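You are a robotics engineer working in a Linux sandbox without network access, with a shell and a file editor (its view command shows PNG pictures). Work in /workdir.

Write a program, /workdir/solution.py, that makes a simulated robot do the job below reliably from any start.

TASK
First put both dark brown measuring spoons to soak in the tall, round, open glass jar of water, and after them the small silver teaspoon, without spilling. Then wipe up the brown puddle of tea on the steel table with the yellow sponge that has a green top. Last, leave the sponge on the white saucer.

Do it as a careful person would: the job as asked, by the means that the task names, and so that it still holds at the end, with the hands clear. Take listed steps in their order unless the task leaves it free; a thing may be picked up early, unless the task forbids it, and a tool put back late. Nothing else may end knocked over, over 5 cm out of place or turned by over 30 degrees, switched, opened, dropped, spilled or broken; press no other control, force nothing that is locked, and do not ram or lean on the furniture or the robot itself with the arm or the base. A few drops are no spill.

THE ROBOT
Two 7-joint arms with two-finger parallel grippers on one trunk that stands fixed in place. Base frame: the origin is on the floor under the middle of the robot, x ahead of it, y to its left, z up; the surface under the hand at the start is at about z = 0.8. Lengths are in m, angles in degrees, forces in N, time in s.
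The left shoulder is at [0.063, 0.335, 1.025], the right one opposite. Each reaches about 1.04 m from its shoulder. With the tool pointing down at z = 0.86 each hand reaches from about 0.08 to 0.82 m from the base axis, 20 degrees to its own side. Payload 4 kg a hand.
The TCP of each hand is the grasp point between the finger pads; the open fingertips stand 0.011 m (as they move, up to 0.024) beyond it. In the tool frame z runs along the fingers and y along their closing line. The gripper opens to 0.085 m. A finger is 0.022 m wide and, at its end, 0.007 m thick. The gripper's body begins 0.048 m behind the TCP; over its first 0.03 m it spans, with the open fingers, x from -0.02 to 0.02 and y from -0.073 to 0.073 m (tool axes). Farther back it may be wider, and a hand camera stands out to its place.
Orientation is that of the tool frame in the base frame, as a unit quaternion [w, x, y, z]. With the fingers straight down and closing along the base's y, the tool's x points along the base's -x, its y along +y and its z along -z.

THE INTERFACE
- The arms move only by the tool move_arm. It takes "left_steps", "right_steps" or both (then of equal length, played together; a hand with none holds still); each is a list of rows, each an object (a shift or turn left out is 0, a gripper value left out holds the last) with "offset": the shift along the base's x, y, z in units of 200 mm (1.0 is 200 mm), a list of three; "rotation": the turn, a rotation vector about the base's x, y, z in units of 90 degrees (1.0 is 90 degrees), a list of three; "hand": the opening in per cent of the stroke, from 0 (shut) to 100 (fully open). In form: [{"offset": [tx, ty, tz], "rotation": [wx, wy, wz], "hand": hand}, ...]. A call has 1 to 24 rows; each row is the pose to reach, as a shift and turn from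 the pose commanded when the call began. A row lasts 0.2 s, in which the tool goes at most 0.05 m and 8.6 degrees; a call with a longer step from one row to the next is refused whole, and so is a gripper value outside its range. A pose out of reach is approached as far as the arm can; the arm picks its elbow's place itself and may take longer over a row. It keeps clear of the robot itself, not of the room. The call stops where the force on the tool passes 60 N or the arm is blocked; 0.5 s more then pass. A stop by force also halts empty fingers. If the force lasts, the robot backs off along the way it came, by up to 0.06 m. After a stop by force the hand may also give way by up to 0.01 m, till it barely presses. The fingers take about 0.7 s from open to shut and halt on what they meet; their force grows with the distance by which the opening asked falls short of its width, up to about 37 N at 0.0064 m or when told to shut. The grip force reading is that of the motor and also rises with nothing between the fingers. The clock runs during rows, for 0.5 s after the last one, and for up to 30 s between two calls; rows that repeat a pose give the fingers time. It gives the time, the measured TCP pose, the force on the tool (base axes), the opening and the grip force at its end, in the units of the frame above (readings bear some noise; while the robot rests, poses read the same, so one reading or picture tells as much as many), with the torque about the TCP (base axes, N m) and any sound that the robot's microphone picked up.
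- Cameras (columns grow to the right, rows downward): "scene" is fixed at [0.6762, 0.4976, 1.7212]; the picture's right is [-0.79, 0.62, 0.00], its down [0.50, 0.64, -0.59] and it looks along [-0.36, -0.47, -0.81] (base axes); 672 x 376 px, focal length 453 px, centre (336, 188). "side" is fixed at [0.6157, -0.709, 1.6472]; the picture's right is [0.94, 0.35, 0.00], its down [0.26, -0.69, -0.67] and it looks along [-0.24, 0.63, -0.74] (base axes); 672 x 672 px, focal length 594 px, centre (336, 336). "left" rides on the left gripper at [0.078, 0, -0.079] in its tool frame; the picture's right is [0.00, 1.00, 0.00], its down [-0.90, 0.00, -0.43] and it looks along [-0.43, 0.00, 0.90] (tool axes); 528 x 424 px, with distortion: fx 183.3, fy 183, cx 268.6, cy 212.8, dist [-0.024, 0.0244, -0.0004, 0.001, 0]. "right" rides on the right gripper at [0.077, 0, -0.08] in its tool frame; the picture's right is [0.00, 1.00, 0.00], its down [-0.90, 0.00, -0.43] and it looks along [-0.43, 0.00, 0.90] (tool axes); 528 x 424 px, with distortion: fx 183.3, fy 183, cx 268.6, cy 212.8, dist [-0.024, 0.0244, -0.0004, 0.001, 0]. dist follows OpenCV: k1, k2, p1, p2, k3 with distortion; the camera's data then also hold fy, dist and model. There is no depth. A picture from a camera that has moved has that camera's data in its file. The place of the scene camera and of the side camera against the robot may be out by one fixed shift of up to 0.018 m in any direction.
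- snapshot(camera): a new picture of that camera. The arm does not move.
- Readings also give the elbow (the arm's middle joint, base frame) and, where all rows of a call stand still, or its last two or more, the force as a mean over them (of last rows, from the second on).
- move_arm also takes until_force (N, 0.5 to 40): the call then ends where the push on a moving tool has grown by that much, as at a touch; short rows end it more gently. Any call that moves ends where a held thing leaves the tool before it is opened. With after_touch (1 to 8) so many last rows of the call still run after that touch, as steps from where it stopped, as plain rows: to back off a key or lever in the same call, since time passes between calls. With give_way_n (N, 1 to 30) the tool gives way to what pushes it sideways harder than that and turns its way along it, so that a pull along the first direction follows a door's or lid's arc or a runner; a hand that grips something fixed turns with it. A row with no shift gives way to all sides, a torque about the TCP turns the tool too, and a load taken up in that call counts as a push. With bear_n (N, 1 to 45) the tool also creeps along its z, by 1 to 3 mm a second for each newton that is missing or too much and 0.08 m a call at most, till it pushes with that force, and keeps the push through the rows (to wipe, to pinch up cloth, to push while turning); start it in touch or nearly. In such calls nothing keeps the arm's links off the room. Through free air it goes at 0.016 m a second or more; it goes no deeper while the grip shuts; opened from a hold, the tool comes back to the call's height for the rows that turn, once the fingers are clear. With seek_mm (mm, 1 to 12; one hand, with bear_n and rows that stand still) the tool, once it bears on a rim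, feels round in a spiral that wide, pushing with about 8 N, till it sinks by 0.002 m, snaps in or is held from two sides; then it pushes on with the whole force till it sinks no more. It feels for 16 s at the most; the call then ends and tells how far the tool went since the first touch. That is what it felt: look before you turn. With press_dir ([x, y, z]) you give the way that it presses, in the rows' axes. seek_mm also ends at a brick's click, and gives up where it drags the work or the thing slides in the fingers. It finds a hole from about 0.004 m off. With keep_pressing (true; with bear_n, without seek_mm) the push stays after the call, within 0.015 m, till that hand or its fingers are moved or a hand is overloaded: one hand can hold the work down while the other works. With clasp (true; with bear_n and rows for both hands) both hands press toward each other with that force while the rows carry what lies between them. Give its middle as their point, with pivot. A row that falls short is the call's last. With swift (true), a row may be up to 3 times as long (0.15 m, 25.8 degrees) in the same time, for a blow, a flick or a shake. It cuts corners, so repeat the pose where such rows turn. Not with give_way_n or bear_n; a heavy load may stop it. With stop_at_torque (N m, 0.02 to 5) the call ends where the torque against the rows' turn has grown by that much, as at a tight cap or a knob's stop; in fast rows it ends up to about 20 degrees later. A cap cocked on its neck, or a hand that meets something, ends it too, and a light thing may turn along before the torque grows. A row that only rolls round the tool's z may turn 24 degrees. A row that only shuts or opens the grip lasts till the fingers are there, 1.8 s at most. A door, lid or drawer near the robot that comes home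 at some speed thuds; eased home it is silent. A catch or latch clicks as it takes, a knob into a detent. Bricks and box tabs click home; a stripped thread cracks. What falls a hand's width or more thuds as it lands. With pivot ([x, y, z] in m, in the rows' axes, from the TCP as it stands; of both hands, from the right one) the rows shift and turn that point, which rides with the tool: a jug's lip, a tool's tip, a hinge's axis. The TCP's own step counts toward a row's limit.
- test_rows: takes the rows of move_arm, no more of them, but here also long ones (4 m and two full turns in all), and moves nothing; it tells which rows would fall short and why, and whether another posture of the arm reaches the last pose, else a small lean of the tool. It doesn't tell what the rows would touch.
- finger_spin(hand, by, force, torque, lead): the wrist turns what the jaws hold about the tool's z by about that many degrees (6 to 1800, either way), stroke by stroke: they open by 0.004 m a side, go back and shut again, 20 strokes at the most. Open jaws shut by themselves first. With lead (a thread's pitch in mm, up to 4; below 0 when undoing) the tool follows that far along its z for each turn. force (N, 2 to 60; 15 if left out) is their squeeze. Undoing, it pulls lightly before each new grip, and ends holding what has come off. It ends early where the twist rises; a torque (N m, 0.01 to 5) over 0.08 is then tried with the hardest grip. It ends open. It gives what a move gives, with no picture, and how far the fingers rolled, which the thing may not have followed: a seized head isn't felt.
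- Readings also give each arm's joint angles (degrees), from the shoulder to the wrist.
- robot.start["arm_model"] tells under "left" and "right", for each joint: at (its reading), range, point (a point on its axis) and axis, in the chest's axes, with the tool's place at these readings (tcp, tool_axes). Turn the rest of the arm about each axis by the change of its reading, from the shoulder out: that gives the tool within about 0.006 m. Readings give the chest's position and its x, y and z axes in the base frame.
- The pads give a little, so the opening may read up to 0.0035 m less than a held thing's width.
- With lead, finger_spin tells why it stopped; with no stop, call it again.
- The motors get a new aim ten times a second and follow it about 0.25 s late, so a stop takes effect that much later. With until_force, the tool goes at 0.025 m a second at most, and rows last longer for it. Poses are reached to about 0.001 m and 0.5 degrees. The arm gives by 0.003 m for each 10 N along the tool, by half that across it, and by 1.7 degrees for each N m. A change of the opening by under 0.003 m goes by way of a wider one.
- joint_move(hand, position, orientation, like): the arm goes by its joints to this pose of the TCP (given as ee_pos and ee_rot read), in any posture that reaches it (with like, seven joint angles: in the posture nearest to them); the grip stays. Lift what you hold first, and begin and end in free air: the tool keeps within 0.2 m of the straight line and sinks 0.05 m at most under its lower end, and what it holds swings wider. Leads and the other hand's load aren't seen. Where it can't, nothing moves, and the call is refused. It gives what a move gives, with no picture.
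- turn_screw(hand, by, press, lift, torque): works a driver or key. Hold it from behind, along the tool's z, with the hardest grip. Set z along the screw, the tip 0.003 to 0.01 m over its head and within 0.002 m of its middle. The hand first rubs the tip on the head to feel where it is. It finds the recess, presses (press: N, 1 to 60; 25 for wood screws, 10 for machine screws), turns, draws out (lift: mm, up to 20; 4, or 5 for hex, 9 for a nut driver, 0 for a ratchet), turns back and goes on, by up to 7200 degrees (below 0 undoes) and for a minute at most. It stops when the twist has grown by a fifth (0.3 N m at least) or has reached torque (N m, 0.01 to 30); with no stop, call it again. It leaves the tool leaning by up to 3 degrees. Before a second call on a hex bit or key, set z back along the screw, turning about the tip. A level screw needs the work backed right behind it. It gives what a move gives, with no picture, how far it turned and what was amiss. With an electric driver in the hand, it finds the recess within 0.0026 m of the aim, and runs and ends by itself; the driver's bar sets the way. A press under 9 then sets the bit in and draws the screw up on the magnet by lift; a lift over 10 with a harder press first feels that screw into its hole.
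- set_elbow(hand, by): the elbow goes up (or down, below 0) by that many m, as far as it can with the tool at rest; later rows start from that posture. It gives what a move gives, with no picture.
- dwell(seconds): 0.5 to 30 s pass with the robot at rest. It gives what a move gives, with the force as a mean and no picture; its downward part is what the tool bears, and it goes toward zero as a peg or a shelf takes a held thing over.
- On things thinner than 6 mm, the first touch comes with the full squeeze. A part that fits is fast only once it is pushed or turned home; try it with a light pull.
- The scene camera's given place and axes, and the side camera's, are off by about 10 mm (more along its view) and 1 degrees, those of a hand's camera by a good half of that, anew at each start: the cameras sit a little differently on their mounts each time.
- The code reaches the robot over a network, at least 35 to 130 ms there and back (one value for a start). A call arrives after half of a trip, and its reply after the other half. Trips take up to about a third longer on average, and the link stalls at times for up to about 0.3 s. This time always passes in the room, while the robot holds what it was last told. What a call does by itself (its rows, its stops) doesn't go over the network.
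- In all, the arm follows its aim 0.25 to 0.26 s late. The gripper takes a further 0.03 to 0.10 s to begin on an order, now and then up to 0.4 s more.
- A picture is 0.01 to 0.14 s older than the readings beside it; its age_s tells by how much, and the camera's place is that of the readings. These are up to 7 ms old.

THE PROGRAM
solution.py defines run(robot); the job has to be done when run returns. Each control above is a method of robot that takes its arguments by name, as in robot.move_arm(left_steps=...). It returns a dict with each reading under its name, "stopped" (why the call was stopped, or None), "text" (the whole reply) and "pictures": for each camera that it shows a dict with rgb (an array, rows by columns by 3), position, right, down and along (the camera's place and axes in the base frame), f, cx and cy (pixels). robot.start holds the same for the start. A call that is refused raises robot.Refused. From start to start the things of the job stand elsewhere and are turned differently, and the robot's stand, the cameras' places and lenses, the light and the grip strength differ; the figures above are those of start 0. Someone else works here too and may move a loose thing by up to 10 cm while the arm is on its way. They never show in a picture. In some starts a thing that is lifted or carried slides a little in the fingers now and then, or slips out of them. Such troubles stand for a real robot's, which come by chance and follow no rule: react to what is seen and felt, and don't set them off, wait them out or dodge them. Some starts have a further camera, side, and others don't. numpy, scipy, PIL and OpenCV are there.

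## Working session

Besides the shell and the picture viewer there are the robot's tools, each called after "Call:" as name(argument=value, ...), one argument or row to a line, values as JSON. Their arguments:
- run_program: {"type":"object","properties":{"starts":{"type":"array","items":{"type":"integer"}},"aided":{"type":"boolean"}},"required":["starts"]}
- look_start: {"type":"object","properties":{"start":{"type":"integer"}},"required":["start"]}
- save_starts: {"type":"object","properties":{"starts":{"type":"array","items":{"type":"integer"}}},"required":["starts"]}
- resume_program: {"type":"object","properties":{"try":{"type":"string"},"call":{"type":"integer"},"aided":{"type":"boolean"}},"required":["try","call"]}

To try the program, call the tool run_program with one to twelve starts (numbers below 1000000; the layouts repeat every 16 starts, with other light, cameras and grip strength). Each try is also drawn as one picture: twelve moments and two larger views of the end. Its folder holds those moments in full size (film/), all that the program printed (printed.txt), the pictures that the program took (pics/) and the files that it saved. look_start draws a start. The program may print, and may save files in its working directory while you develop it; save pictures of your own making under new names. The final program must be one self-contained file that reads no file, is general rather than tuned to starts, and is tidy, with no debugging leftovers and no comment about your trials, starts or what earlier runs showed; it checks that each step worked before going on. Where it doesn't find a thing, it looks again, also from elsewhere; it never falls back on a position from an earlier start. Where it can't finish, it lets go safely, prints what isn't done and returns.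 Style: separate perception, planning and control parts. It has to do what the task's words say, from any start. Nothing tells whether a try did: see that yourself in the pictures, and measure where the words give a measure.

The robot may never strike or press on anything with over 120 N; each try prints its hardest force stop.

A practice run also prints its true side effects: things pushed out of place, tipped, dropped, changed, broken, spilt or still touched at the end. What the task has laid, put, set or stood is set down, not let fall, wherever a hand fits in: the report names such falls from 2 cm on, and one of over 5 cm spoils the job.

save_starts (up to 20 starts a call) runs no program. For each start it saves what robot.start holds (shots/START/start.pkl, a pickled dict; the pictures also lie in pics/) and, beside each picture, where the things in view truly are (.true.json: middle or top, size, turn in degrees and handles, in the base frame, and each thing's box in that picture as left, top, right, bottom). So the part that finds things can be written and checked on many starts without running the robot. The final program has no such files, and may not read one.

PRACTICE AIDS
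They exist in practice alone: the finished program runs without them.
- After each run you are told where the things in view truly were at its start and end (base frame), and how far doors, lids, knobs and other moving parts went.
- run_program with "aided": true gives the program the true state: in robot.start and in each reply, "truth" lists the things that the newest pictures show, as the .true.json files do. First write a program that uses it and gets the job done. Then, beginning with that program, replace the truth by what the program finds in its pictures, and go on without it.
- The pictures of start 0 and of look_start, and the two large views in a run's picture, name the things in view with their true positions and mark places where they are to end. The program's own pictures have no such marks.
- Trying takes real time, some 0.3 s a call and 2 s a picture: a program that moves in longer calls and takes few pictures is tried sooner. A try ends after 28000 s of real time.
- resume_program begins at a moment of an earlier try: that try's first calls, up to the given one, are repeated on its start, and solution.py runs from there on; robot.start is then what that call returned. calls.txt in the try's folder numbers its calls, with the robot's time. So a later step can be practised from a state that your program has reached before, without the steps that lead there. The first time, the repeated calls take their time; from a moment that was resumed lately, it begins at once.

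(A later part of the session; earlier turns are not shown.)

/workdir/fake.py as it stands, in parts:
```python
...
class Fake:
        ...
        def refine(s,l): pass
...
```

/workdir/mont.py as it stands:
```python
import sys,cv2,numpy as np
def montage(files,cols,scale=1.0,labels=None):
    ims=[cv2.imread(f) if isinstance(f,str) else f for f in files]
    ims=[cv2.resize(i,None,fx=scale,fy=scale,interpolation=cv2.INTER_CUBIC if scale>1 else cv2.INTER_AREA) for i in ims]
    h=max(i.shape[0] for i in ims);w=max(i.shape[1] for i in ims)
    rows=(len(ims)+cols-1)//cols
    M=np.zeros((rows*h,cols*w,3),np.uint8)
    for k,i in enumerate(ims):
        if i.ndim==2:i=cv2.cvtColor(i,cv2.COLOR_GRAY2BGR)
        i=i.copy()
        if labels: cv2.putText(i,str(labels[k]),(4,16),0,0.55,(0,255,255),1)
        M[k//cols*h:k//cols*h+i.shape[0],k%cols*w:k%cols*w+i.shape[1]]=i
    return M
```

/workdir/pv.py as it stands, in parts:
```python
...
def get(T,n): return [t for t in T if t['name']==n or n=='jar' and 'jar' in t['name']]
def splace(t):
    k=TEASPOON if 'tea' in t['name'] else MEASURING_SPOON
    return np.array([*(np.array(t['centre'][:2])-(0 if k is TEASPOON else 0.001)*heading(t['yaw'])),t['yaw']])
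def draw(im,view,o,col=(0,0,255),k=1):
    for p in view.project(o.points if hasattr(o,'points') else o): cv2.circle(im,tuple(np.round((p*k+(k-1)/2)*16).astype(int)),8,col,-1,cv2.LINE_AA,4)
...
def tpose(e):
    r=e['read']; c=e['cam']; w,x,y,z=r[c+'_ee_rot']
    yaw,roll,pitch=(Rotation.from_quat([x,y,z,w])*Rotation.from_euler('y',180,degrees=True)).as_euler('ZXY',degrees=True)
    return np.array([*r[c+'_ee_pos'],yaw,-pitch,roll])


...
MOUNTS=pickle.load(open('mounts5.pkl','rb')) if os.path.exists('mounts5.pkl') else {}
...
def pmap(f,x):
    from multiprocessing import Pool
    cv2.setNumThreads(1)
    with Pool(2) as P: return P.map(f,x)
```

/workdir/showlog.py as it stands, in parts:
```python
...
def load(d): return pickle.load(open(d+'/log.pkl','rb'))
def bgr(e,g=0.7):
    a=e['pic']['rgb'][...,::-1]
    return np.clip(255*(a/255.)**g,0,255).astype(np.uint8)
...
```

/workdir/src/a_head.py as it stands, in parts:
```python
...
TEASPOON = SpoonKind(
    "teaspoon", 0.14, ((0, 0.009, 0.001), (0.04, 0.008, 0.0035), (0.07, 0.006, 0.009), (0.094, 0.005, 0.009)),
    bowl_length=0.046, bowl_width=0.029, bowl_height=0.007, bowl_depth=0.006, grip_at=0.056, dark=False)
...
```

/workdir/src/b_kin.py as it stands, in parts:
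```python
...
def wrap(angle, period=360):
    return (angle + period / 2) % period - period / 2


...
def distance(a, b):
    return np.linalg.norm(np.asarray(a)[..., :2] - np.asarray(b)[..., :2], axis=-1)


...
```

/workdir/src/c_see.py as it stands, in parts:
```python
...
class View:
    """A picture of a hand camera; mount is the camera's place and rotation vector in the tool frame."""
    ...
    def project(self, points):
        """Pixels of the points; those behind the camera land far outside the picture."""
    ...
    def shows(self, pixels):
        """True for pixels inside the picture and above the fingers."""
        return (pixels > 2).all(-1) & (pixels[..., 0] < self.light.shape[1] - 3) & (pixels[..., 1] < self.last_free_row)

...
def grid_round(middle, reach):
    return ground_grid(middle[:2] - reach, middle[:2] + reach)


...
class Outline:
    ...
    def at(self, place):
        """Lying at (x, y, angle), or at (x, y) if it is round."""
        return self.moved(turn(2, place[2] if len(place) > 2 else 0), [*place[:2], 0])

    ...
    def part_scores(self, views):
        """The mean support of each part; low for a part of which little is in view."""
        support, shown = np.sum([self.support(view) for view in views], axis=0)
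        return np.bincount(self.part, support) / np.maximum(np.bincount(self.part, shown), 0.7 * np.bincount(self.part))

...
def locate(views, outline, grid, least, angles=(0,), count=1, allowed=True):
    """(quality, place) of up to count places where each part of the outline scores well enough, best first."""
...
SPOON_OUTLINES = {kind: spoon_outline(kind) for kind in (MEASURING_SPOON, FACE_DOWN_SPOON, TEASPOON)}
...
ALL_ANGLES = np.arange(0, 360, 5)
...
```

```bash
cd /workdir && grep -E "pinch|SETBACK|dip_spoon|spoon_grasp|plan_dip|straddle|still_there|find_hold" runs/009_start4/dbg.txt | cut -c1-190 | tail -75
```

```text
    spoon_grasp Grasp(pose=array([ 0.4147, 0.3805, 0.8235, 162.8626, 0. , 0. ]), opening=np.float64(0.023933333333333334)) (0.0s)
   211.6 straddle       l 20   p[0.414, 0.3808, 0.864] q[6, 22, 19, 119, -11, 40, 37] F[-1.1, 0.5, 0.4] w0.0237 g0.0  
   214.2 straddle       l 10 U p[0.4149, 0.38, 0.8281] q[4, 27, 17, 121, -14, 34, 40] F[0.4, -0.4, -0.4] w0.0237 g0.0  
   216.4 straddle       l 13 U p[0.4154, 0.38, 0.824] q[4, 27, 17, 121, -14, 33, 40] F[0.1, -0.8, 0.5] w0.0237 g0.1 stopped in row 8 (left hand): the force on the tool changed by as much as 
  pic 34 left straddle
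    still_there False (0.1s)
SETBACK the fingers don't get round the teaspoon
    spoon_grasp Grasp(pose=array([ 0.3532, 0.4716, 0.8235, 100.7477, 0. , 0. ]), opening=np.float64(0.023933333333333334)) (0.0s)
   264.4 straddle       l 11   p[0.3537, 0.472, 0.8638] q[6, 22, 42, 125, -22, 41, 130] F[0.2, -0.1, 0.0] w0.0242 g0.0  
   267.0 straddle       l 10 U p[0.3524, 0.4724, 0.8285] q[1, 26, 36, 127, -28, 34, 135] F[-0.4, -0.2, 0.1] w0.0242 g0.1  
   269.1 straddle       l 13 U p[0.3525, 0.4714, 0.824] q[1, 27, 36, 128, -29, 34, 136] F[-0.5, 0.4, -0.7] w0.0242 g0.0 stopped in row 8 (left hand): the force on the tool changed by as much
  pic 43 left straddle
    still_there False (0.2s)
    spoon_grasp None (0.0s)
SETBACK the hand can't get at the teaspoon
    spoon_grasp Grasp(pose=array([ 0.353 , 0.4731, 0.8235, 100.5965, 0. , 0. ]), opening=np.float64(0.023933333333333334)) (0.0s)
   315.8 straddle       l 11   p[0.3537, 0.473, 0.8648] q[7, 22, 43, 125, -23, 41, 131] F[-0.1, -0.4, -0.8] w0.0242 g0.0  
   317.0 straddle       l  3   p[0.3524, 0.473, 0.8623] q[7, 22, 43, 125, -23, 40, 131] F[0.6, 0.2, -0.8] w0.0242 g0.0  
   319.7 straddle       l 10 U p[0.3526, 0.4732, 0.8274] q[3, 27, 39, 127, -30, 34, 137] F[-0.1, -0.5, -0.2] w0.0242 g0.1  
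   321.6 straddle       l 13 U p[0.3532, 0.4731, 0.824] q[2, 28, 38, 128, -31, 34, 138] F[-0.1, 0.7, 0.3] w0.0242 g0.0 stopped in row 7 (left hand): the force on the tool changed by as much 
  pic 53 left straddle
    still_there False (0.1s)
    spoon_grasp Grasp(pose=array([ 0.3498, 0.4339, 0.8235, 79.5825, 0. , 0. ]), opening=np.float64(0.023933333333333334)) (0.0s)
   329.0 straddle       l 12   p[0.3489, 0.432, 0.8645] q[12, 19, 40, 128, -20, 39, 142] F[-0.5, -0.5, 0.1] w0.0242 g0.0  
   330.2 straddle       l  3   p[0.35, 0.4354, 0.8627] q[12, 20, 40, 128, -20, 38, 143] F[0.2, 0.2, -0.2] w0.0242 g0.0  
   332.9 straddle       l 10 U p[0.3505, 0.436, 0.8275] q[6, 25, 34, 130, -26, 32, 149] F[1.2, -0.5, -0.1] w0.0242 g0.1  
   334.9 straddle       l 13 U p[0.3499, 0.4362, 0.8238] q[5, 25, 34, 131, -27, 31, 150] F[0.5, 0.0, -0.9] w0.0242 g0.1 stopped in row 7 (left hand): the force on the tool changed by as much
  pic 55 left straddle
    still_there False (0.1s)
    spoon_grasp Grasp(pose=array([ 0.414 , 0.3816, 0.8235, 162.4019, 0. , 0. ]), opening=np.float64(0.023933333333333334)) (0.0s)
   344.8 straddle       l 20   p[0.4147, 0.3826, 0.8622] q[19, 25, 36, 119, -21, 42, 49] F[-0.4, 1.1, -0.3] w0.0242 g0.0  
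   346.0 straddle       l  3   p[0.4139, 0.3812, 0.8642] q[19, 24, 36, 119, -21, 43, 48] F[0.6, -0.4, 0.7] w0.0242 g0.1  
   348.8 straddle       l 10 U p[0.4142, 0.3797, 0.8288] q[16, 29, 32, 122, -25, 36, 52] F[-0.2, 0.7, 0.5] w0.0242 g0.0  
   351.3 straddle       l 13 U p[0.4132, 0.3803, 0.8239] q[15, 29, 32, 122, -26, 36, 53] F[-1.3, 1.2, 0.0] w0.0242 g0.1 stopped in row 9 (left hand): the force on the tool changed by as much
  pic 57 left straddle
    still_there False (0.1s)
SETBACK the fingers don't get round the teaspoon
    spoon_grasp Grasp(pose=array([ 0.4111, 0.3754, 0.8235, 168.797 , 0. , 0. ]), opening=np.float64(0.023933333333333334)) (0.0s)
   395.2 straddle       l  5   p[0.4114, 0.3756, 0.8627] q[125, -36, 116, 120, 43, 50, -23] F[-0.4, 1.1, -0.2] w0.0243 g0.1  
   397.6 straddle       l  9 U p[0.4117, 0.375, 0.8287] q[129, -39, 122, 123, 49, 46, -28] F[0.9, 0.0, 1.3] w0.0243 g0.1  
   400.0 straddle       l 13 U p[0.4118, 0.3758, 0.8238] q[130, -40, 122, 123, 50, 45, -28] F[-0.2, -0.6, 0.9] w0.0243 g0.0 stopped in row 9 (left hand): the force on the tool changed by as 
  pic 66 left straddle
    still_there True (0.1s)
   401.5 pinch          l  3   p[0.4117, 0.3756, 0.8251] q[130, -40, 122, 123, 50, 45, -28] F[0.6, 0.6, -0.1] w0.0243 g0.0  
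   402.5 pinch          l  1   p[0.4117, 0.3756, 0.825] q[130, -40, 122, 123, 50, 45, -28] F[0.1, 0.2, -0.1] w0.0071 g30.1  
   404.3 pinch          l  6   p[0.4108, 0.3759, 0.8754] q[124, -35, 114, 120, 42, 53, -22] F[0.6, -0.2, -0.9] w0.0071 g30.4  
    plan_dip Dip(release=array([ 0.6337, 0.0578, 0.9895, 270. , 72.9357, -8. ]), spot=array([0.025, 0.01 ]), bowl_z=np.float64(0.926993151921699)) (0.7s)
   409.4 dip_spoon      l 18   p[0.5137, 0.2279, 1.0803] q[158, -28, 125, 75, 22, 88, -76] F[0.1, 0.9, -0.3] w0.0071 g30.1  
   413.6 dip_spoon      l 18   p[0.6327, 0.0577, 1.0986] q[147, -64, 107, 70, -14, 60, -101] F[-0.2, -0.6, 0.4] w0.0071 g30.2  
   414.8 dip_spoon      l  3   p[0.6339, 0.0576, 1.097] q[147, -64, 107, 70, -14, 60, -101] F[0.9, -0.4, -0.5] w0.0071 g30.2  
   417.6 dip_spoon      r 10   p[0.4741, -0.1201, 1.1173] q[171, -29, 120, 69, 25, 95, -60] F[-0.1, -0.5, 0.1] w0.0852 g0.1  
    still_there True (0.1s)
  pic 68 left dip_spoon
    find_hold hold bowl[0.0551 0.0005 0.0389] end[-0.0561 -0.0005  0.0021] ang 71.7 (0.9s)
    plan_dip Dip(release=array([ 0.6339, 0.0633, 0.994 , 270. , 57.709 , -8. ]), spot=array([0.025, 0.01 ]), bowl_z=np.float64(0.9272107640992086)) (0.8s)
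   421.3 dip_spoon      l  5   p[0.6343, 0.0629, 1.1007] q[154, -56, 114, 60, -7, 71, -110] F[0.6, -0.6, -0.6] w0.0071 g30.4  
   422.5 dip_spoon      l  3   p[0.6344, 0.0633, 1.102] q[154, -56, 114, 60, -7, 71, -110] F[0.5, -0.1, 0.1] w0.0071 g30.0  
   423.8 dip_spoon      r  3   p[0.4739, -0.1204, 1.1175] q[171, -29, 119, 69, 25, 95, -60] F[0.2, -0.7, -0.1] w0.0852 g0.1  
    still_there True (0.1s)
  pic 70 left dip_spoon
    find_hold hold bowl[0.0598 0.0027 0.0186] end[-0.0572 -0.0017  0.0225] ang 91.9 (1.5s)
    plan_dip Dip(release=array([ 0.6298, 0.0594, 0.9899, 280. , 71.9298, -8. ]), spot=array([0.0238, 0.0093]), bowl_z=np.float64(0.9275021589196351)) (0.9s)
   428.1 dip_spoon      l  5   p[0.6303, 0.0591, 1.0973] q[141, -60, 105, 84, -17, 44, -103] F[-0.5, -0.1, -0.4] w0.0071 g30.0  
   429.4 dip_spoon      r  3   p[0.4739, -0.1203, 1.1176] q[171, -29, 119, 69, 25, 95, -60] F[0.8, 0.2, -0.6] w0.0852 g0.0  
    still_there True (0.1s)
  pic 72 left dip_spoon
    find_hold hold bowl[0.0586 0.0027 0.0199] end[-0.0585 -0.0013  0.0213] ang 90.7 (0.9s)
   433.9 dip_spoon      l 13 U p[0.6291, 0.0592, 1.0437] q[141, -65, 107, 87, -15, 40, -98] F[0.5, 1.0, 0.2] w0.0071 g30.6  
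   437.1 dip_spoon      l 13 U p[0.629, 0.0596, 0.9905] q[141, -70, 108, 89, -14, 36, -94] F[0.8, -0.3, -0.4] w0.0071 g30.1  
    still_there True (0.1s)
   438.4 dip_spoon      l  1   p[0.6291, 0.0598, 0.9907] q[141, -70, 108, 89, -14, 36, -94] F[-0.6, -0.3, 0.5] w0.0167 g0.1  
   440.6 dip_spoon      l  8   p[0.6291, 0.0589, 1.0702] q[141, -62, 106, 86, -16, 42, -100] F[0.7, -0.1, 0.5] w0.0167 g0.1  
SETBACK the left arm did not arrive: the arm fell short
SETBACK the left arm did not arrive: the arm fell short
SETBACK the teaspoon is not where it was
```

```bash
cd /workdir && cat pv.py showlog.py; python - <<'E'
import pickle,numpy as np
L=pickle.load(open('runs/009_start4/log.pkl','rb'))
for i,e in enumerate(L):
    if e['cam']=='left' and e['tag'] in('pick_spoon','straddle','dip_spoon') and i>24:
        t=[(t['centre'],t.get('yaw'),t.get('tilt')) for t in e['truth'] or [] if t['name']=='teaspoon']
        print(i,e['tag'],e['read']['time'],t)
E
grep -E "find_spoons|pic .* pick_spoon" runs/009_start4/dbg.txt | cut -c1-150 | grep -E "teaspoon|pic|\[\]" | tail -32
```

```text
import pickle,sys,time,glob
exec(''.join(open('src/'+f).read() for f in('a_head.py','b_kin.py','c_see.py')))
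from showlog import load,bgr,montage
np.set_printoptions(precision=3,suppress=True,linewidth=200)
def truths(L,idx):
    d={}
    for i in idx:
        for t in L[i].get('truth') or []:
            d[(t['name'],round(t['centre'][1],2) if 'meas' in t['name'] else 0)]=t
    return list(d.values())
def get(T,n): return [t for t in T if t['name']==n or n=='jar' and 'jar' in t['name']]
def splace(t):
    k=TEASPOON if 'tea' in t['name'] else MEASURING_SPOON
    return np.array([*(np.array(t['centre'][:2])-(0 if k is TEASPOON else 0.001)*heading(t['yaw'])),t['yaw']])
def draw(im,view,o,col=(0,0,255),k=1):
    for p in view.project(o.points if hasattr(o,'points') else o): cv2.circle(im,tuple(np.round((p*k+(k-1)/2)*16).astype(int)),8,col,-1,cv2.LINE_AA,4)
def big(e,k=2,g=0.7): return cv2.resize(bgr(e,g),None,fx=k,fy=k,interpolation=cv2.INTER_CUBIC)
def tpose(e):
    r=e['read']; c=e['cam']; w,x,y,z=r[c+'_ee_rot']
    yaw,roll,pitch=(Rotation.from_quat([x,y,z,w])*Rotation.from_euler('y',180,degrees=True)).as_euler('ZXY',degrees=True)
    return np.array([*r[c+'_ee_pos'],yaw,-pitch,roll])


def calib(L,side,tags=('start','s'),n=5):
    E=[e for e in L if e['cam']==side and e['tag'] in tags and e['read'][side+'_opening']>0.083][:n]
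    m0=stated_mount(E[0]['pic'],tpose(E[0]))
    V=[View(e['pic'],tpose(e),m0) for e in E]; m=Calibration(V); W=[v.with_mount(m.mount) for v in V]
    o=SPOON_OUTLINES[MEASURING_SPOON]; th=[]
    if side=='left': th+=[(o,p) for p in search(W,o,ground_grid((0.15,-0.2),(0.65,0.65)),np.arange(-20,21,4),2)]
    else: th+=[(SAUCER_OUTLINE,p) for p in search(W,SAUCER_OUTLINE,ground_grid((0.15,-0.65),(0.9,0.2)),count=1)]
    m.refine(th); return m.mount
import os
MOUNTS=pickle.load(open('mounts5.pkl','rb')) if os.path.exists('mounts5.pkl') else {}
def view(L,i,n):
    e=L[i]; return View(e['pic'],tpose(e),MOUNTS[n,e['cam']])
def pmap(f,x):
    from multiprocessing import Pool
    cv2.setNumThreads(1)
    with Pool(2) as P: return P.map(f,x)
import sys,pickle
from mont import *
def load(d): return pickle.load(open(d+'/log.pkl','rb'))
def bgr(e,g=0.7):
    a=e['pic']['rgb'][...,::-1]
    return np.clip(255*(a/255.)**g,0,255).astype(np.uint8)
if __name__=='__main__':
    L=load(sys.argv[1]); idx=[int(x) for x in sys.argv[4:]] or range(len(L))
    cv2.imwrite('v/a.png',montage([bgr(L[i]) for i in idx],int(sys.argv[2]),float(sys.argv[3]),[f"{i} {L[i]['cam']} {L[i]['tag']}" for i in idx]))
25 dip_spoon 145.1 [([0.423, 0.37, 0.807], -13.0, 0)]
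29 pick_spoon 179.8 [([0.423, 0.37, 0.807], -13.0, 0)]
30 straddle 188.1 [([0.423, 0.37, 0.807], -13.0, 0)]
31 pick_spoon 191.7 [([0.423, 0.37, 0.807], -13.0, 0)]
32 straddle 201.9 [([0.423, 0.37, 0.807], -13.0, 0)]
33 pick_spoon 206.4 [([0.423, 0.37, 0.807], -13.0, 0)]
34 straddle 216.4 [([0.423, 0.371, 0.807], -14.0, 0)]
42 pick_spoon 261.0 [([0.423, 0.371, 0.807], -14.0, 0)]
43 straddle 269.1 [([0.423, 0.371, 0.807], -14.0, 0)]
44 pick_spoon 272.9 [([0.423, 0.371, 0.807], -14.0, 0)]
52 pick_spoon 312.4 [([0.423, 0.371, 0.807], -14.0, 0)]
53 straddle 321.6 [([0.423, 0.371, 0.807], -14.0, 0)]
54 pick_spoon 325.3 [([0.423, 0.371, 0.807], -14.0, 0)]
55 straddle 334.9 [([0.423, 0.371, 0.807], -14.0, 0)]
56 pick_spoon 339.4 [([0.423, 0.371, 0.807], -14.0, 0)]
57 straddle 351.3 [([0.423, 0.371, 0.807], -14.0, 0)]
65 pick_spoon 392.9 [([0.424, 0.372, 0.807], -14.0, 13)]
66 straddle 400.0 [([0.424, 0.372, 0.807], -14.0, 13)]
68 dip_spoon 417.6 [([0.632, 0.044, 1.08], 107.0, 73)]
70 dip_spoon 423.8 [([0.632, 0.055, 1.082], 98.0, 58)]
72 dip_spoon 429.4 [([0.631, 0.046, 1.08], 117.0, 72)]
81 pick_spoon 495.8 [([0.597, 0.039, 0.865], 18.0, 108)]
    find_spoons [teaspoon[  0.4233   0.3711 348.5514]] (2.9s)
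  pic 11 left pick_spoon
  pic 20 left pick_spoon
  pic 29 left pick_spoon
    find_spoons [teaspoon[  0.3556   0.4583 279.2391]] (0.5s)
  pic 31 left pick_spoon
    find_spoons [teaspoon[  0.3474   0.4209 259.766 ]] (0.6s)
  pic 33 left pick_spoon
    find_spoons [teaspoon[  0.4281   0.3764 342.8626]] (0.4s)
    find_spoons [teaspoon[  0.4239   0.3701 349.1747]] (3.1s)
  pic 42 left pick_spoon
    find_spoons [teaspoon[  0.3558   0.4578 280.7477]] (0.4s)
  pic 44 left pick_spoon
    find_spoons [teaspoon[ 0.2065  0.3963 78.1334]] (0.4s)
    find_spoons [teaspoon[  0.4236   0.3714 347.8667]] (2.7s)
  pic 52 left pick_spoon
    find_spoons [teaspoon[  0.3555   0.4593 280.5965]] (0.4s)
  pic 54 left pick_spoon
    find_spoons [teaspoon[  0.3473   0.4201 259.5825]] (0.5s)
  pic 56 left pick_spoon
    find_spoons [teaspoon[  0.4274   0.3774 342.4019]] (0.6s)
    find_spoons [teaspoon[  0.4238   0.3731 348.5408]] (2.1s)
  pic 65 left pick_spoon
    find_spoons [teaspoon[  0.4249   0.3727 348.797 ]] (0.4s)
    find_spoons [teaspoon[  0.3499   0.44   261.5186]] (2.9s)
  pic 81 left pick_spoon
    find_spoons [] (0.4s)
```

```bash
cd /workdir && python showlog.py runs/009_start4 3 1.0 29 31 33 34 65 66 68 70 72; grep -A4 -E "pic (29|31|33|42|65) " runs/009_start4/dbg.txt | grep locate | cut -c1-150
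```

```text
    locate [[0.492, [ 0.3556 0.4583 279.2391]]] (0.5s)
    locate [[0.449, [ 0.3474 0.4209 259.766 ]]] (0.6s)
    locate [[0.529, [ 0.4281 0.3764 342.8626]]] (0.4s)
    locate [[0.486, [ 0.3558 0.4578 280.7477]]] (0.4s)
    locate [[0.816, [ 0.4249 0.3727 348.797 ]]] (0.4s)
```

View /workdir/v/a.png

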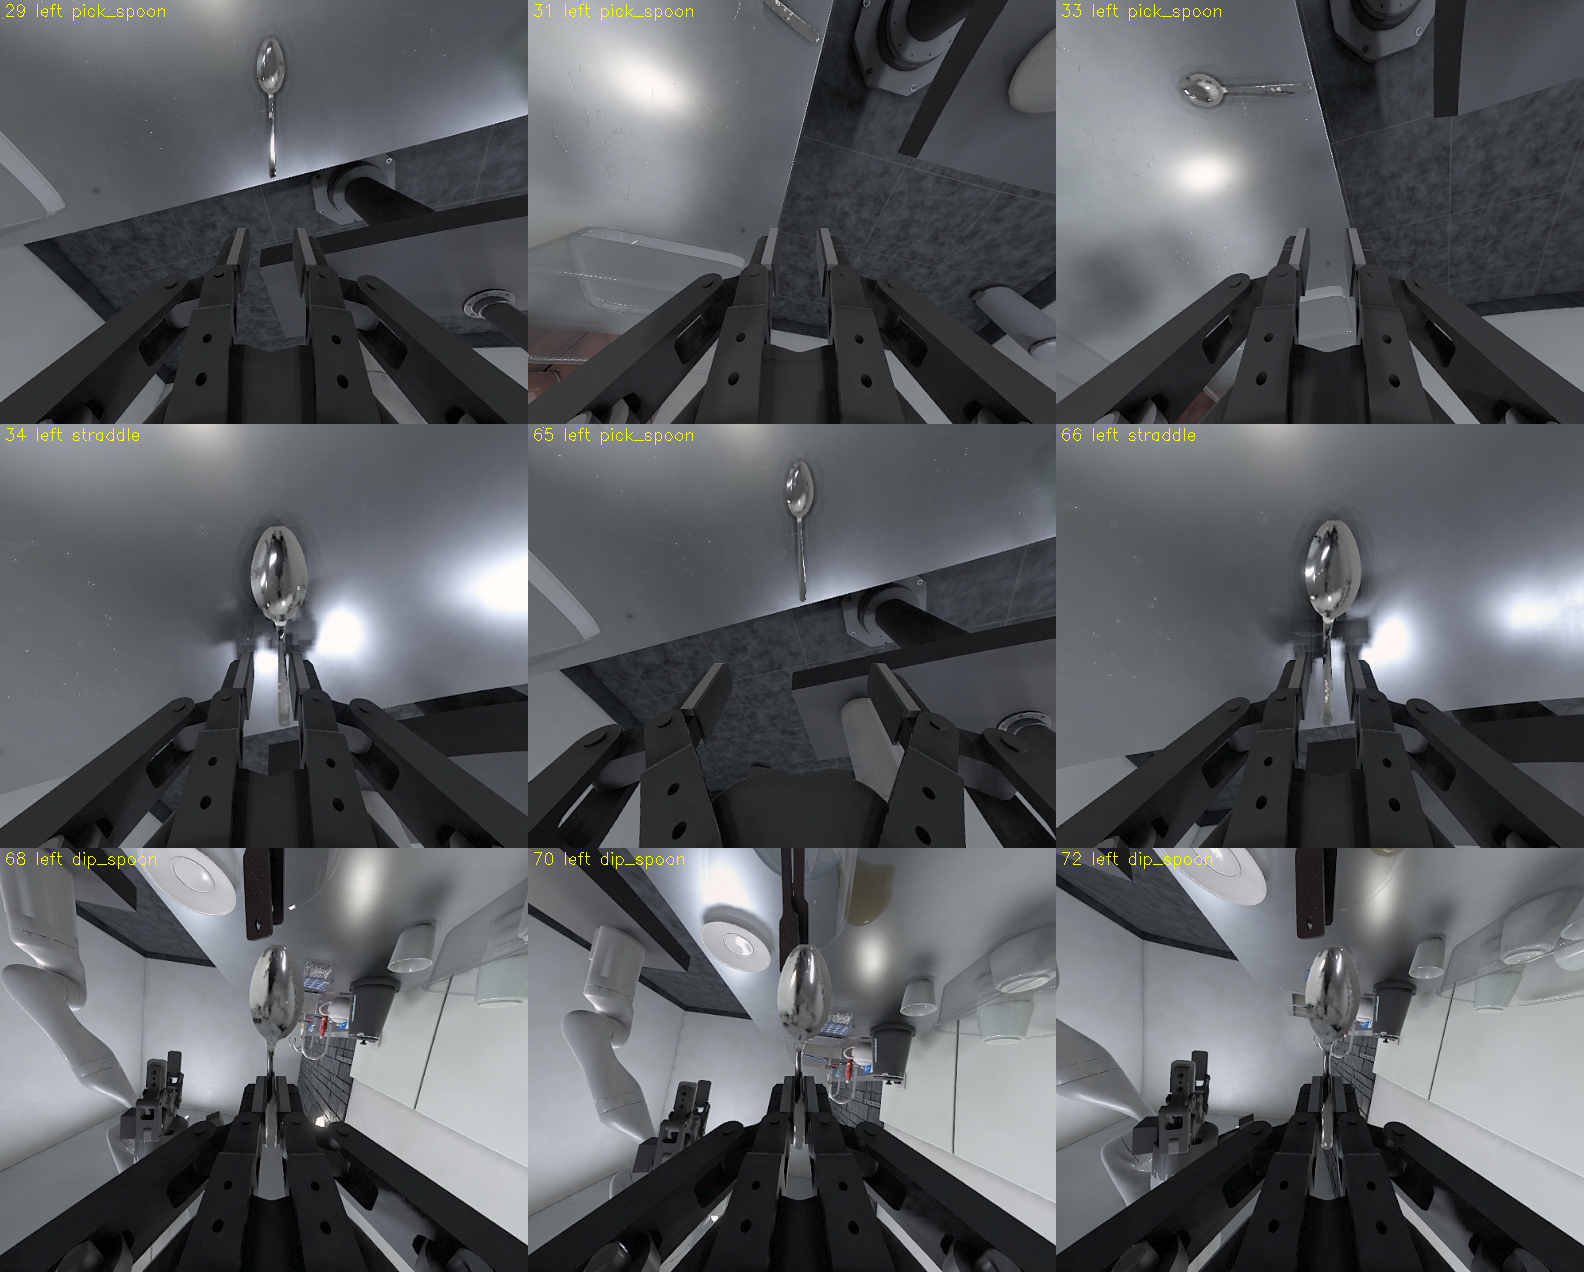

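```bash
cd /workdir && ls runs | tr '\n' ' '; python - <<'E'
import pickle,glob,collections
for d in sorted(glob.glob('runs/00[3-9]*')):
    try: L=pickle.load(open(d+'/log.pkl','rb'))
    except Exception as e: continue
    print(d,dict(collections.Counter(e['tag'].rstrip('0123456789') for e in L)) if d.endswith('start0') or d.endswith('start1') else len(L), 'mount' in L[-1])
E
cat t1.py; python -c "
import pickle;print(sorted(pickle.load(open('mounts5.pkl','rb'))))"
```

```text
002_start0 003_start0 004_start7 005_start3 006_start3 007_start0 007_start1 007_start10 007_start11 007_start2 007_start3 007_start4 007_start5 007_start6 007_start7 007_start8 007_start9 008_start0 008_start1 008_start14 008_start7 009_start0 009_start1 009_start4 009_start7 010_start0 010_start1 010_start3 010_start7 runs/003_start0 {'': 20} False
runs/004_start7 44 False
runs/005_start3 44 False
runs/006_start3 13 False
runs/007_start0 {'start': 4, 's': 8, 'jar': 2, 'tea': 2} False
runs/007_start1 {'start': 4, 's': 8, 'jar': 2, 'tea': 2} False
runs/007_start10 16 False
runs/007_start11 16 False
runs/007_start2 16 False
runs/007_start3 16 False
runs/007_start4 16 False
runs/007_start5 16 False
runs/007_start6 16 False
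runs/007_start7 16 False
runs/007_start8 16 False
runs/007_start9 16 False
runs/008_start0 {'start': 4, 'jar': 4, 'spoon': 3, 'touch': 3, 'held': 3, 'watch': 9, 'over': 3, 'down': 3, 'released': 3, 'left it': 3, 'end': 1} False
runs/008_start1 {'start': 4, 'jar': 4, 'spoon': 4, 'touch': 4, 'held': 4, 'watch': 9, 'over': 3, 'down': 3, 'released': 3, 'left it': 3, 'after setback': 1, 'end': 1} False
runs/008_start14 39 False
runs/008_start7 39 False
runs/009_start0 {'start': 4, 'sweep': 32, 'pick_spoon': 3, 'straddle': 3, 'jar_has_moved': 8, 'dip_spoon': 5, 'look_into_jar': 6, 'pick_sponge': 10, 'check_sponge_held': 20, 'wipe_up': 32} True
runs/009_start1 {'start': 4, 'sweep': 39, 'pick_spoon': 4, 'straddle': 4, 'jar_has_moved': 8, 'dip_spoon': 5, 'look_into_jar': 6, 'pick_sponge': 16, 'check_sponge_held': 20, 'wipe_up': 32} True
runs/009_start4 82 True
runs/009_start7 44 True
exec(open('pv.py').read())
def one(n):
    L=load(f'runs/007_start{n}'); off=len(L)-16
    t0=time.process_time(); out=[f'== {n}']
    V=[]
    for side,idx in(('right',[4,5,6]),('left',[7,8,9,10])):
        E=[e for e in L[:4+off] if e['cam']==side]+[L[i+off] for i in idx]
        m0=stated_mount(E[0]['pic'],tpose(E[0]))
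        vs=[View(e['pic'],tpose(e),m0) for e in E]; V.append((side,Calibration(vs)))
    t1=time.process_time()
    lm=find_landmarks([v.with_mount(c.mount) for _,c in V for v in c.views]); t2=time.process_time()
    for s,c in V: c.refine(lm); out.append(f'{s} {c.mount-MOUNTS[n,s]}')
    t3=time.process_time()
    views=[v.with_mount(c.mount) for _,c in V for v in c.views]
    T=truths(L,range(len(L)-5)); sc=Scene()
    sc.jar=find_jar(views,TABLE_GRID); sc.saucer=find_saucer(views,TABLE_GRID); sc.sponge=find_sponge(views,TABLE_GRID); t4=time.process_time()
    sc.spoons+=find_spoons(views,MEASURING_SPOON,TABLE_GRID,2,sc); t5=time.process_time()
    sc.spoons+=find_spoons(views,TEASPOON,TABLE_GRID,1,sc); t6=time.process_time()
    sc.puddle=find_puddle(views,sc.sponge); t7=time.process_time()
    def err(p,name): return None if p is None else round(1000*min(distance(p,t['centre']) for t in get(T,name)),1)
    out.append(f"lm {len(lm)} jar {err(sc.jar,'jar')} saucer {err(sc.saucer,'saucer')} sponge {err(sc.sponge and sc.sponge.middle,'sponge')} spoons {[(err(s.middle,s.kind.name),round(s.angle)) for s in sc.spoons]} puddle {None if sc.puddle is None else (len(sc.puddle),sc.puddle.mean(0))}")
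    out.append(str(np.diff([t0,t1,t2,t3,t4,t5,t6,t7])))
    return '\n'.join(out)
for o in pmap(one,range(12)): print(o)
[(0, 'left'), (0, 'right'), (1, 'left'), (1, 'right'), (2, 'left'), (2, 'right'), (3, 'left'), (3, 'right'), (4, 'left'), (4, 'right'), (5, 'left'), (5, 'right'), (6, 'left'), (6, 'right'), (7, 'left'), (7, 'right'), (8, 'left'), (8, 'right'), (9, 'left'), (9, 'right'), (10, 'left'), (10, 'right'), (11, 'left'), (11, 'right'), (14, 'left'), (14, 'right')]
```

```bash
cd /workdir && cat > mkset.py <<'E'
exec(open('pv.py').read())
S=[]
for d in sorted(glob.glob('runs/*_start*')):
    if not os.path.exists(d+'/log.pkl') or int(d[5:8])<7: continue
    n=int(d.split('start')[1]); L=load(d); last=None; seen=set()
    for i,e in enumerate(L):
        for t in e.get('truth') or []:
            if t['name']=='teaspoon': last=t
        if e['cam'] not in('left','right') or last is None: continue
        m=(e.get('mount') or {}).get(e['cam']) if e['tag']not in('start',) and i>10 else None
        if m is None: m=MOUNTS.get((n,e['cam']))
        if m is None: continue
        if e['tag'] not in('s','s0','s1','s2','s3','s4','s5','s6','s7','tea','tea0','tea1','spoon','pick_spoon','sweep','look_into_jar','jar','jar0','jar1','start'): continue
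        key=(e['cam'],*np.round(tpose(e)/[.03,.03,.03,20,10,10]),round(last['centre'][2],2))
        if key in seen: continue
        seen.add(key)
        v=View(e['pic'],tpose(e),m); p=splace(last)
        share=v.shows(v.project(SPOON_OUTLINES[TEASPOON].at(p).points)).mean() if last['centre'][2]<0.812 else 0
        S.append(dict(run=d[5:],i=i,tag=e['tag'],pic=e['pic'],pose=tpose(e),mount=m,place=p,share=share,dist=np.linalg.norm(v.position-[*p[:2],0.8])))
pickle.dump(S,open('teaset.pkl','wb'))
print(len(S),sum(s['share']==1 for s in S),sum(s['share']==1 and s['dist']<0.33 for s in S),sum(s['share']==0 for s in S))
E
python mkset.py; cat > t2.py <<'E'
exec(open('pv.py').read())
S=pickle.load(open('teaset.pkl','rb'))
def one(s):
    v=View(s['pic'],s['pose'],s['mount']); o=SPOON_OUTLINES[TEASPOON]
    f=locate([v],o,grid_round(s['place'],0.22),0,ALL_ANGLES,3)
    tp=refine([v],o,s['place']); 
    ok=[distance(p,s['place'])<0.01 and abs(wrap(p[2]-s['place'][2]))<10 for q,p in f]
    return f"{s['run']:12}{s['i']:3} {s['tag'][:8]:8} d{s['dist']:.2f} true {o.at(tp).part_scores([v])} off {1000*distance(tp,s['place']):.1f} {wrap(tp[2]-s['place'][2]):.1f} | "+' '.join(f"{q:.2f}{'+' if k else '-'}" for (q,p),k in zip(f,ok))
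for o in pmap(one,[s for s in S if s['share']==1 and s['dist']<0.33]): print(o)
E
python t2.py
```

```text
295 116 41 157
007_start0   14 tea      d0.19 true [0.733 0.789] off 1.5 1.1 | 0.66- 0.64- 0.62-
007_start0   15 tea      d0.28 true [0.68  0.781] off 1.3 -0.9 | 0.75- 0.67- 0.66+
007_start1   14 tea      d0.20 true [0.777 0.741] off 0.4 -0.1 | 0.66- 0.52+ 0.47-
007_start1   15 tea      d0.29 true [0.752 0.602] off 1.0 -0.9 | 0.68- 0.55- 0.54-
007_start10  14 tea      d0.19 true [0.798 0.894] off 0.3 -0.3 | 0.78+ 0.38- 0.33-
007_start10  15 tea      d0.28 true [0.712 0.865] off 1.4 -1.9 | 0.56- 0.52+ 0.47-
007_start11  14 tea      d0.19 true [0.807 0.798] off 2.0 0.9 | 0.80+ 0.78- 0.63-
007_start11  15 tea      d0.28 true [0.713 0.879] off 1.1 0.5 | 0.74- 0.71+ 0.67-
007_start2   14 tea      d0.19 true [0.823 0.758] off 0.7 0.1 | 0.65+ 0.37- 0.32-
007_start2   15 tea      d0.28 true [0.752 0.843] off 1.6 -2.2 | 0.75+ 0.54- 0.53-
007_start3   14 tea      d0.18 true [0.885 0.687] off 0.8 -0.4 | 0.69+ 0.44- 0.37-
007_start3   15 tea      d0.28 true [0.822 0.709] off 0.9 -0.1 | 0.71+ 0.41- 0.39-
007_start4   14 tea      d0.19 true [0.822 0.797] off 2.8 0.8 | 0.80+ 0.65- 0.41-
007_start4   15 tea      d0.28 true [0.802 0.918] off 0.9 0.2 | 0.80+ 0.71- 0.63-
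007_start5   14 tea      d0.19 true [0.833 0.82 ] off 1.4 0.2 | 0.71- 0.54- 0.48-
007_start5   15 tea      d0.28 true [0.761 0.751] off 2.4 -0.5 | 0.75+ 0.70- 0.65-
007_start6   14 tea      d0.19 true [0.704 0.91 ] off 1.3 0.4 | 0.53- 0.46- 0.45-
007_start6   15 tea      d0.29 true [0.742 0.916] off 0.8 0.4 | 0.74+ 0.73- 0.52-
007_start7   14 tea      d0.18 true [0.785 0.709] off 0.9 -0.0 | 0.79- 0.54+ 0.52-
007_start7   15 tea      d0.28 true [0.696 0.641] off 0.7 1.2 | 0.72- 0.59+ 0.57-
007_start8   14 tea      d0.19 true [0.805 0.889] off 1.4 -0.3 | 0.80+ 0.68- 0.51-
007_start8   15 tea      d0.28 true [0.753 0.913] off 2.0 -0.5 | 0.75+ 0.69- 0.67-
007_start9   14 tea      d0.19 true [0.8   0.829] off 0.7 -1.1 | 0.80+ 0.68- 0.51-
007_start9   15 tea      d0.28 true [0.678 0.724] off 1.8 -1.9 | 0.69- 0.69- 0.52+
008_start0    5 spoon    d0.26 true [0.847 0.828] off 1.8 0.9 | 0.83+ 0.59- 0.58-
008_start0   16 spoon    d0.30 true [0.808 0.894] off 4.4 1.2 | 0.81+ 0.62- 0.37-
008_start0   27 spoon    d0.24 true [0.653 0.745] off 0.6 1.3 | 0.64+ 0.51- 0.47-
008_start1    5 spoon    d0.32 true [0.792 0.884] off 1.9 -0.6 | 0.79+ 0.59- 0.49-
008_start1   27 spoon    d0.25 true [0.814 0.858] off 0.4 -0.5 | 0.80+ 0.52- 0.32-
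008_start1   31 spoon    d0.25 true [0.796 0.885] off 1.0 1.3 | 0.79+ 0.29- 0.24-
008_start14  27 spoon    d0.25 true [0.768 0.918] off 0.9 1.2 | 0.77+ 0.60- 0.49-
008_start7    5 spoon    d0.29 true [0.84  0.878] off 2.8 -0.3 | 0.84+ 0.58- 0.34-
008_start7   27 spoon    d0.23 true [0.745 0.674] off 1.3 0.1 | 0.66+ 0.47- 0.41-
009_start0   11 pick_spo d0.26 true [0.823 0.845] off 2.3 1.2 | 0.82+ 0.61- 0.55-
009_start0   20 pick_spo d0.29 true [0.748 0.905] off 4.9 1.8 | 0.75+ 0.64- 0.34-
009_start0   29 pick_spo d0.24 true [0.797 0.808] off 1.2 0.5 | 0.80+ 0.45- 0.44-
009_start1   38 pick_spo d0.25 true [0.705 0.784] off 0.7 2.5 | 0.70+ 0.25- 0.21-
009_start4   11 pick_spo d0.27 true [0.747 0.871] off 2.4 -0.2 | 0.81+ 0.67- 0.58-
009_start4   29 pick_spo d0.24 true [0.743 0.88 ] off 1.6 0.1 | 0.48- 0.41- 0.39-
009_start4   33 pick_spo d0.26 true [0.625 0.58 ] off 2.0 -0.5 | 0.54- 0.42+ 0.32-
009_start4   56 pick_spo d0.26 true [0.704 0.893] off 4.2 -1.5 | 0.51- 0.44+ 0.26-
```

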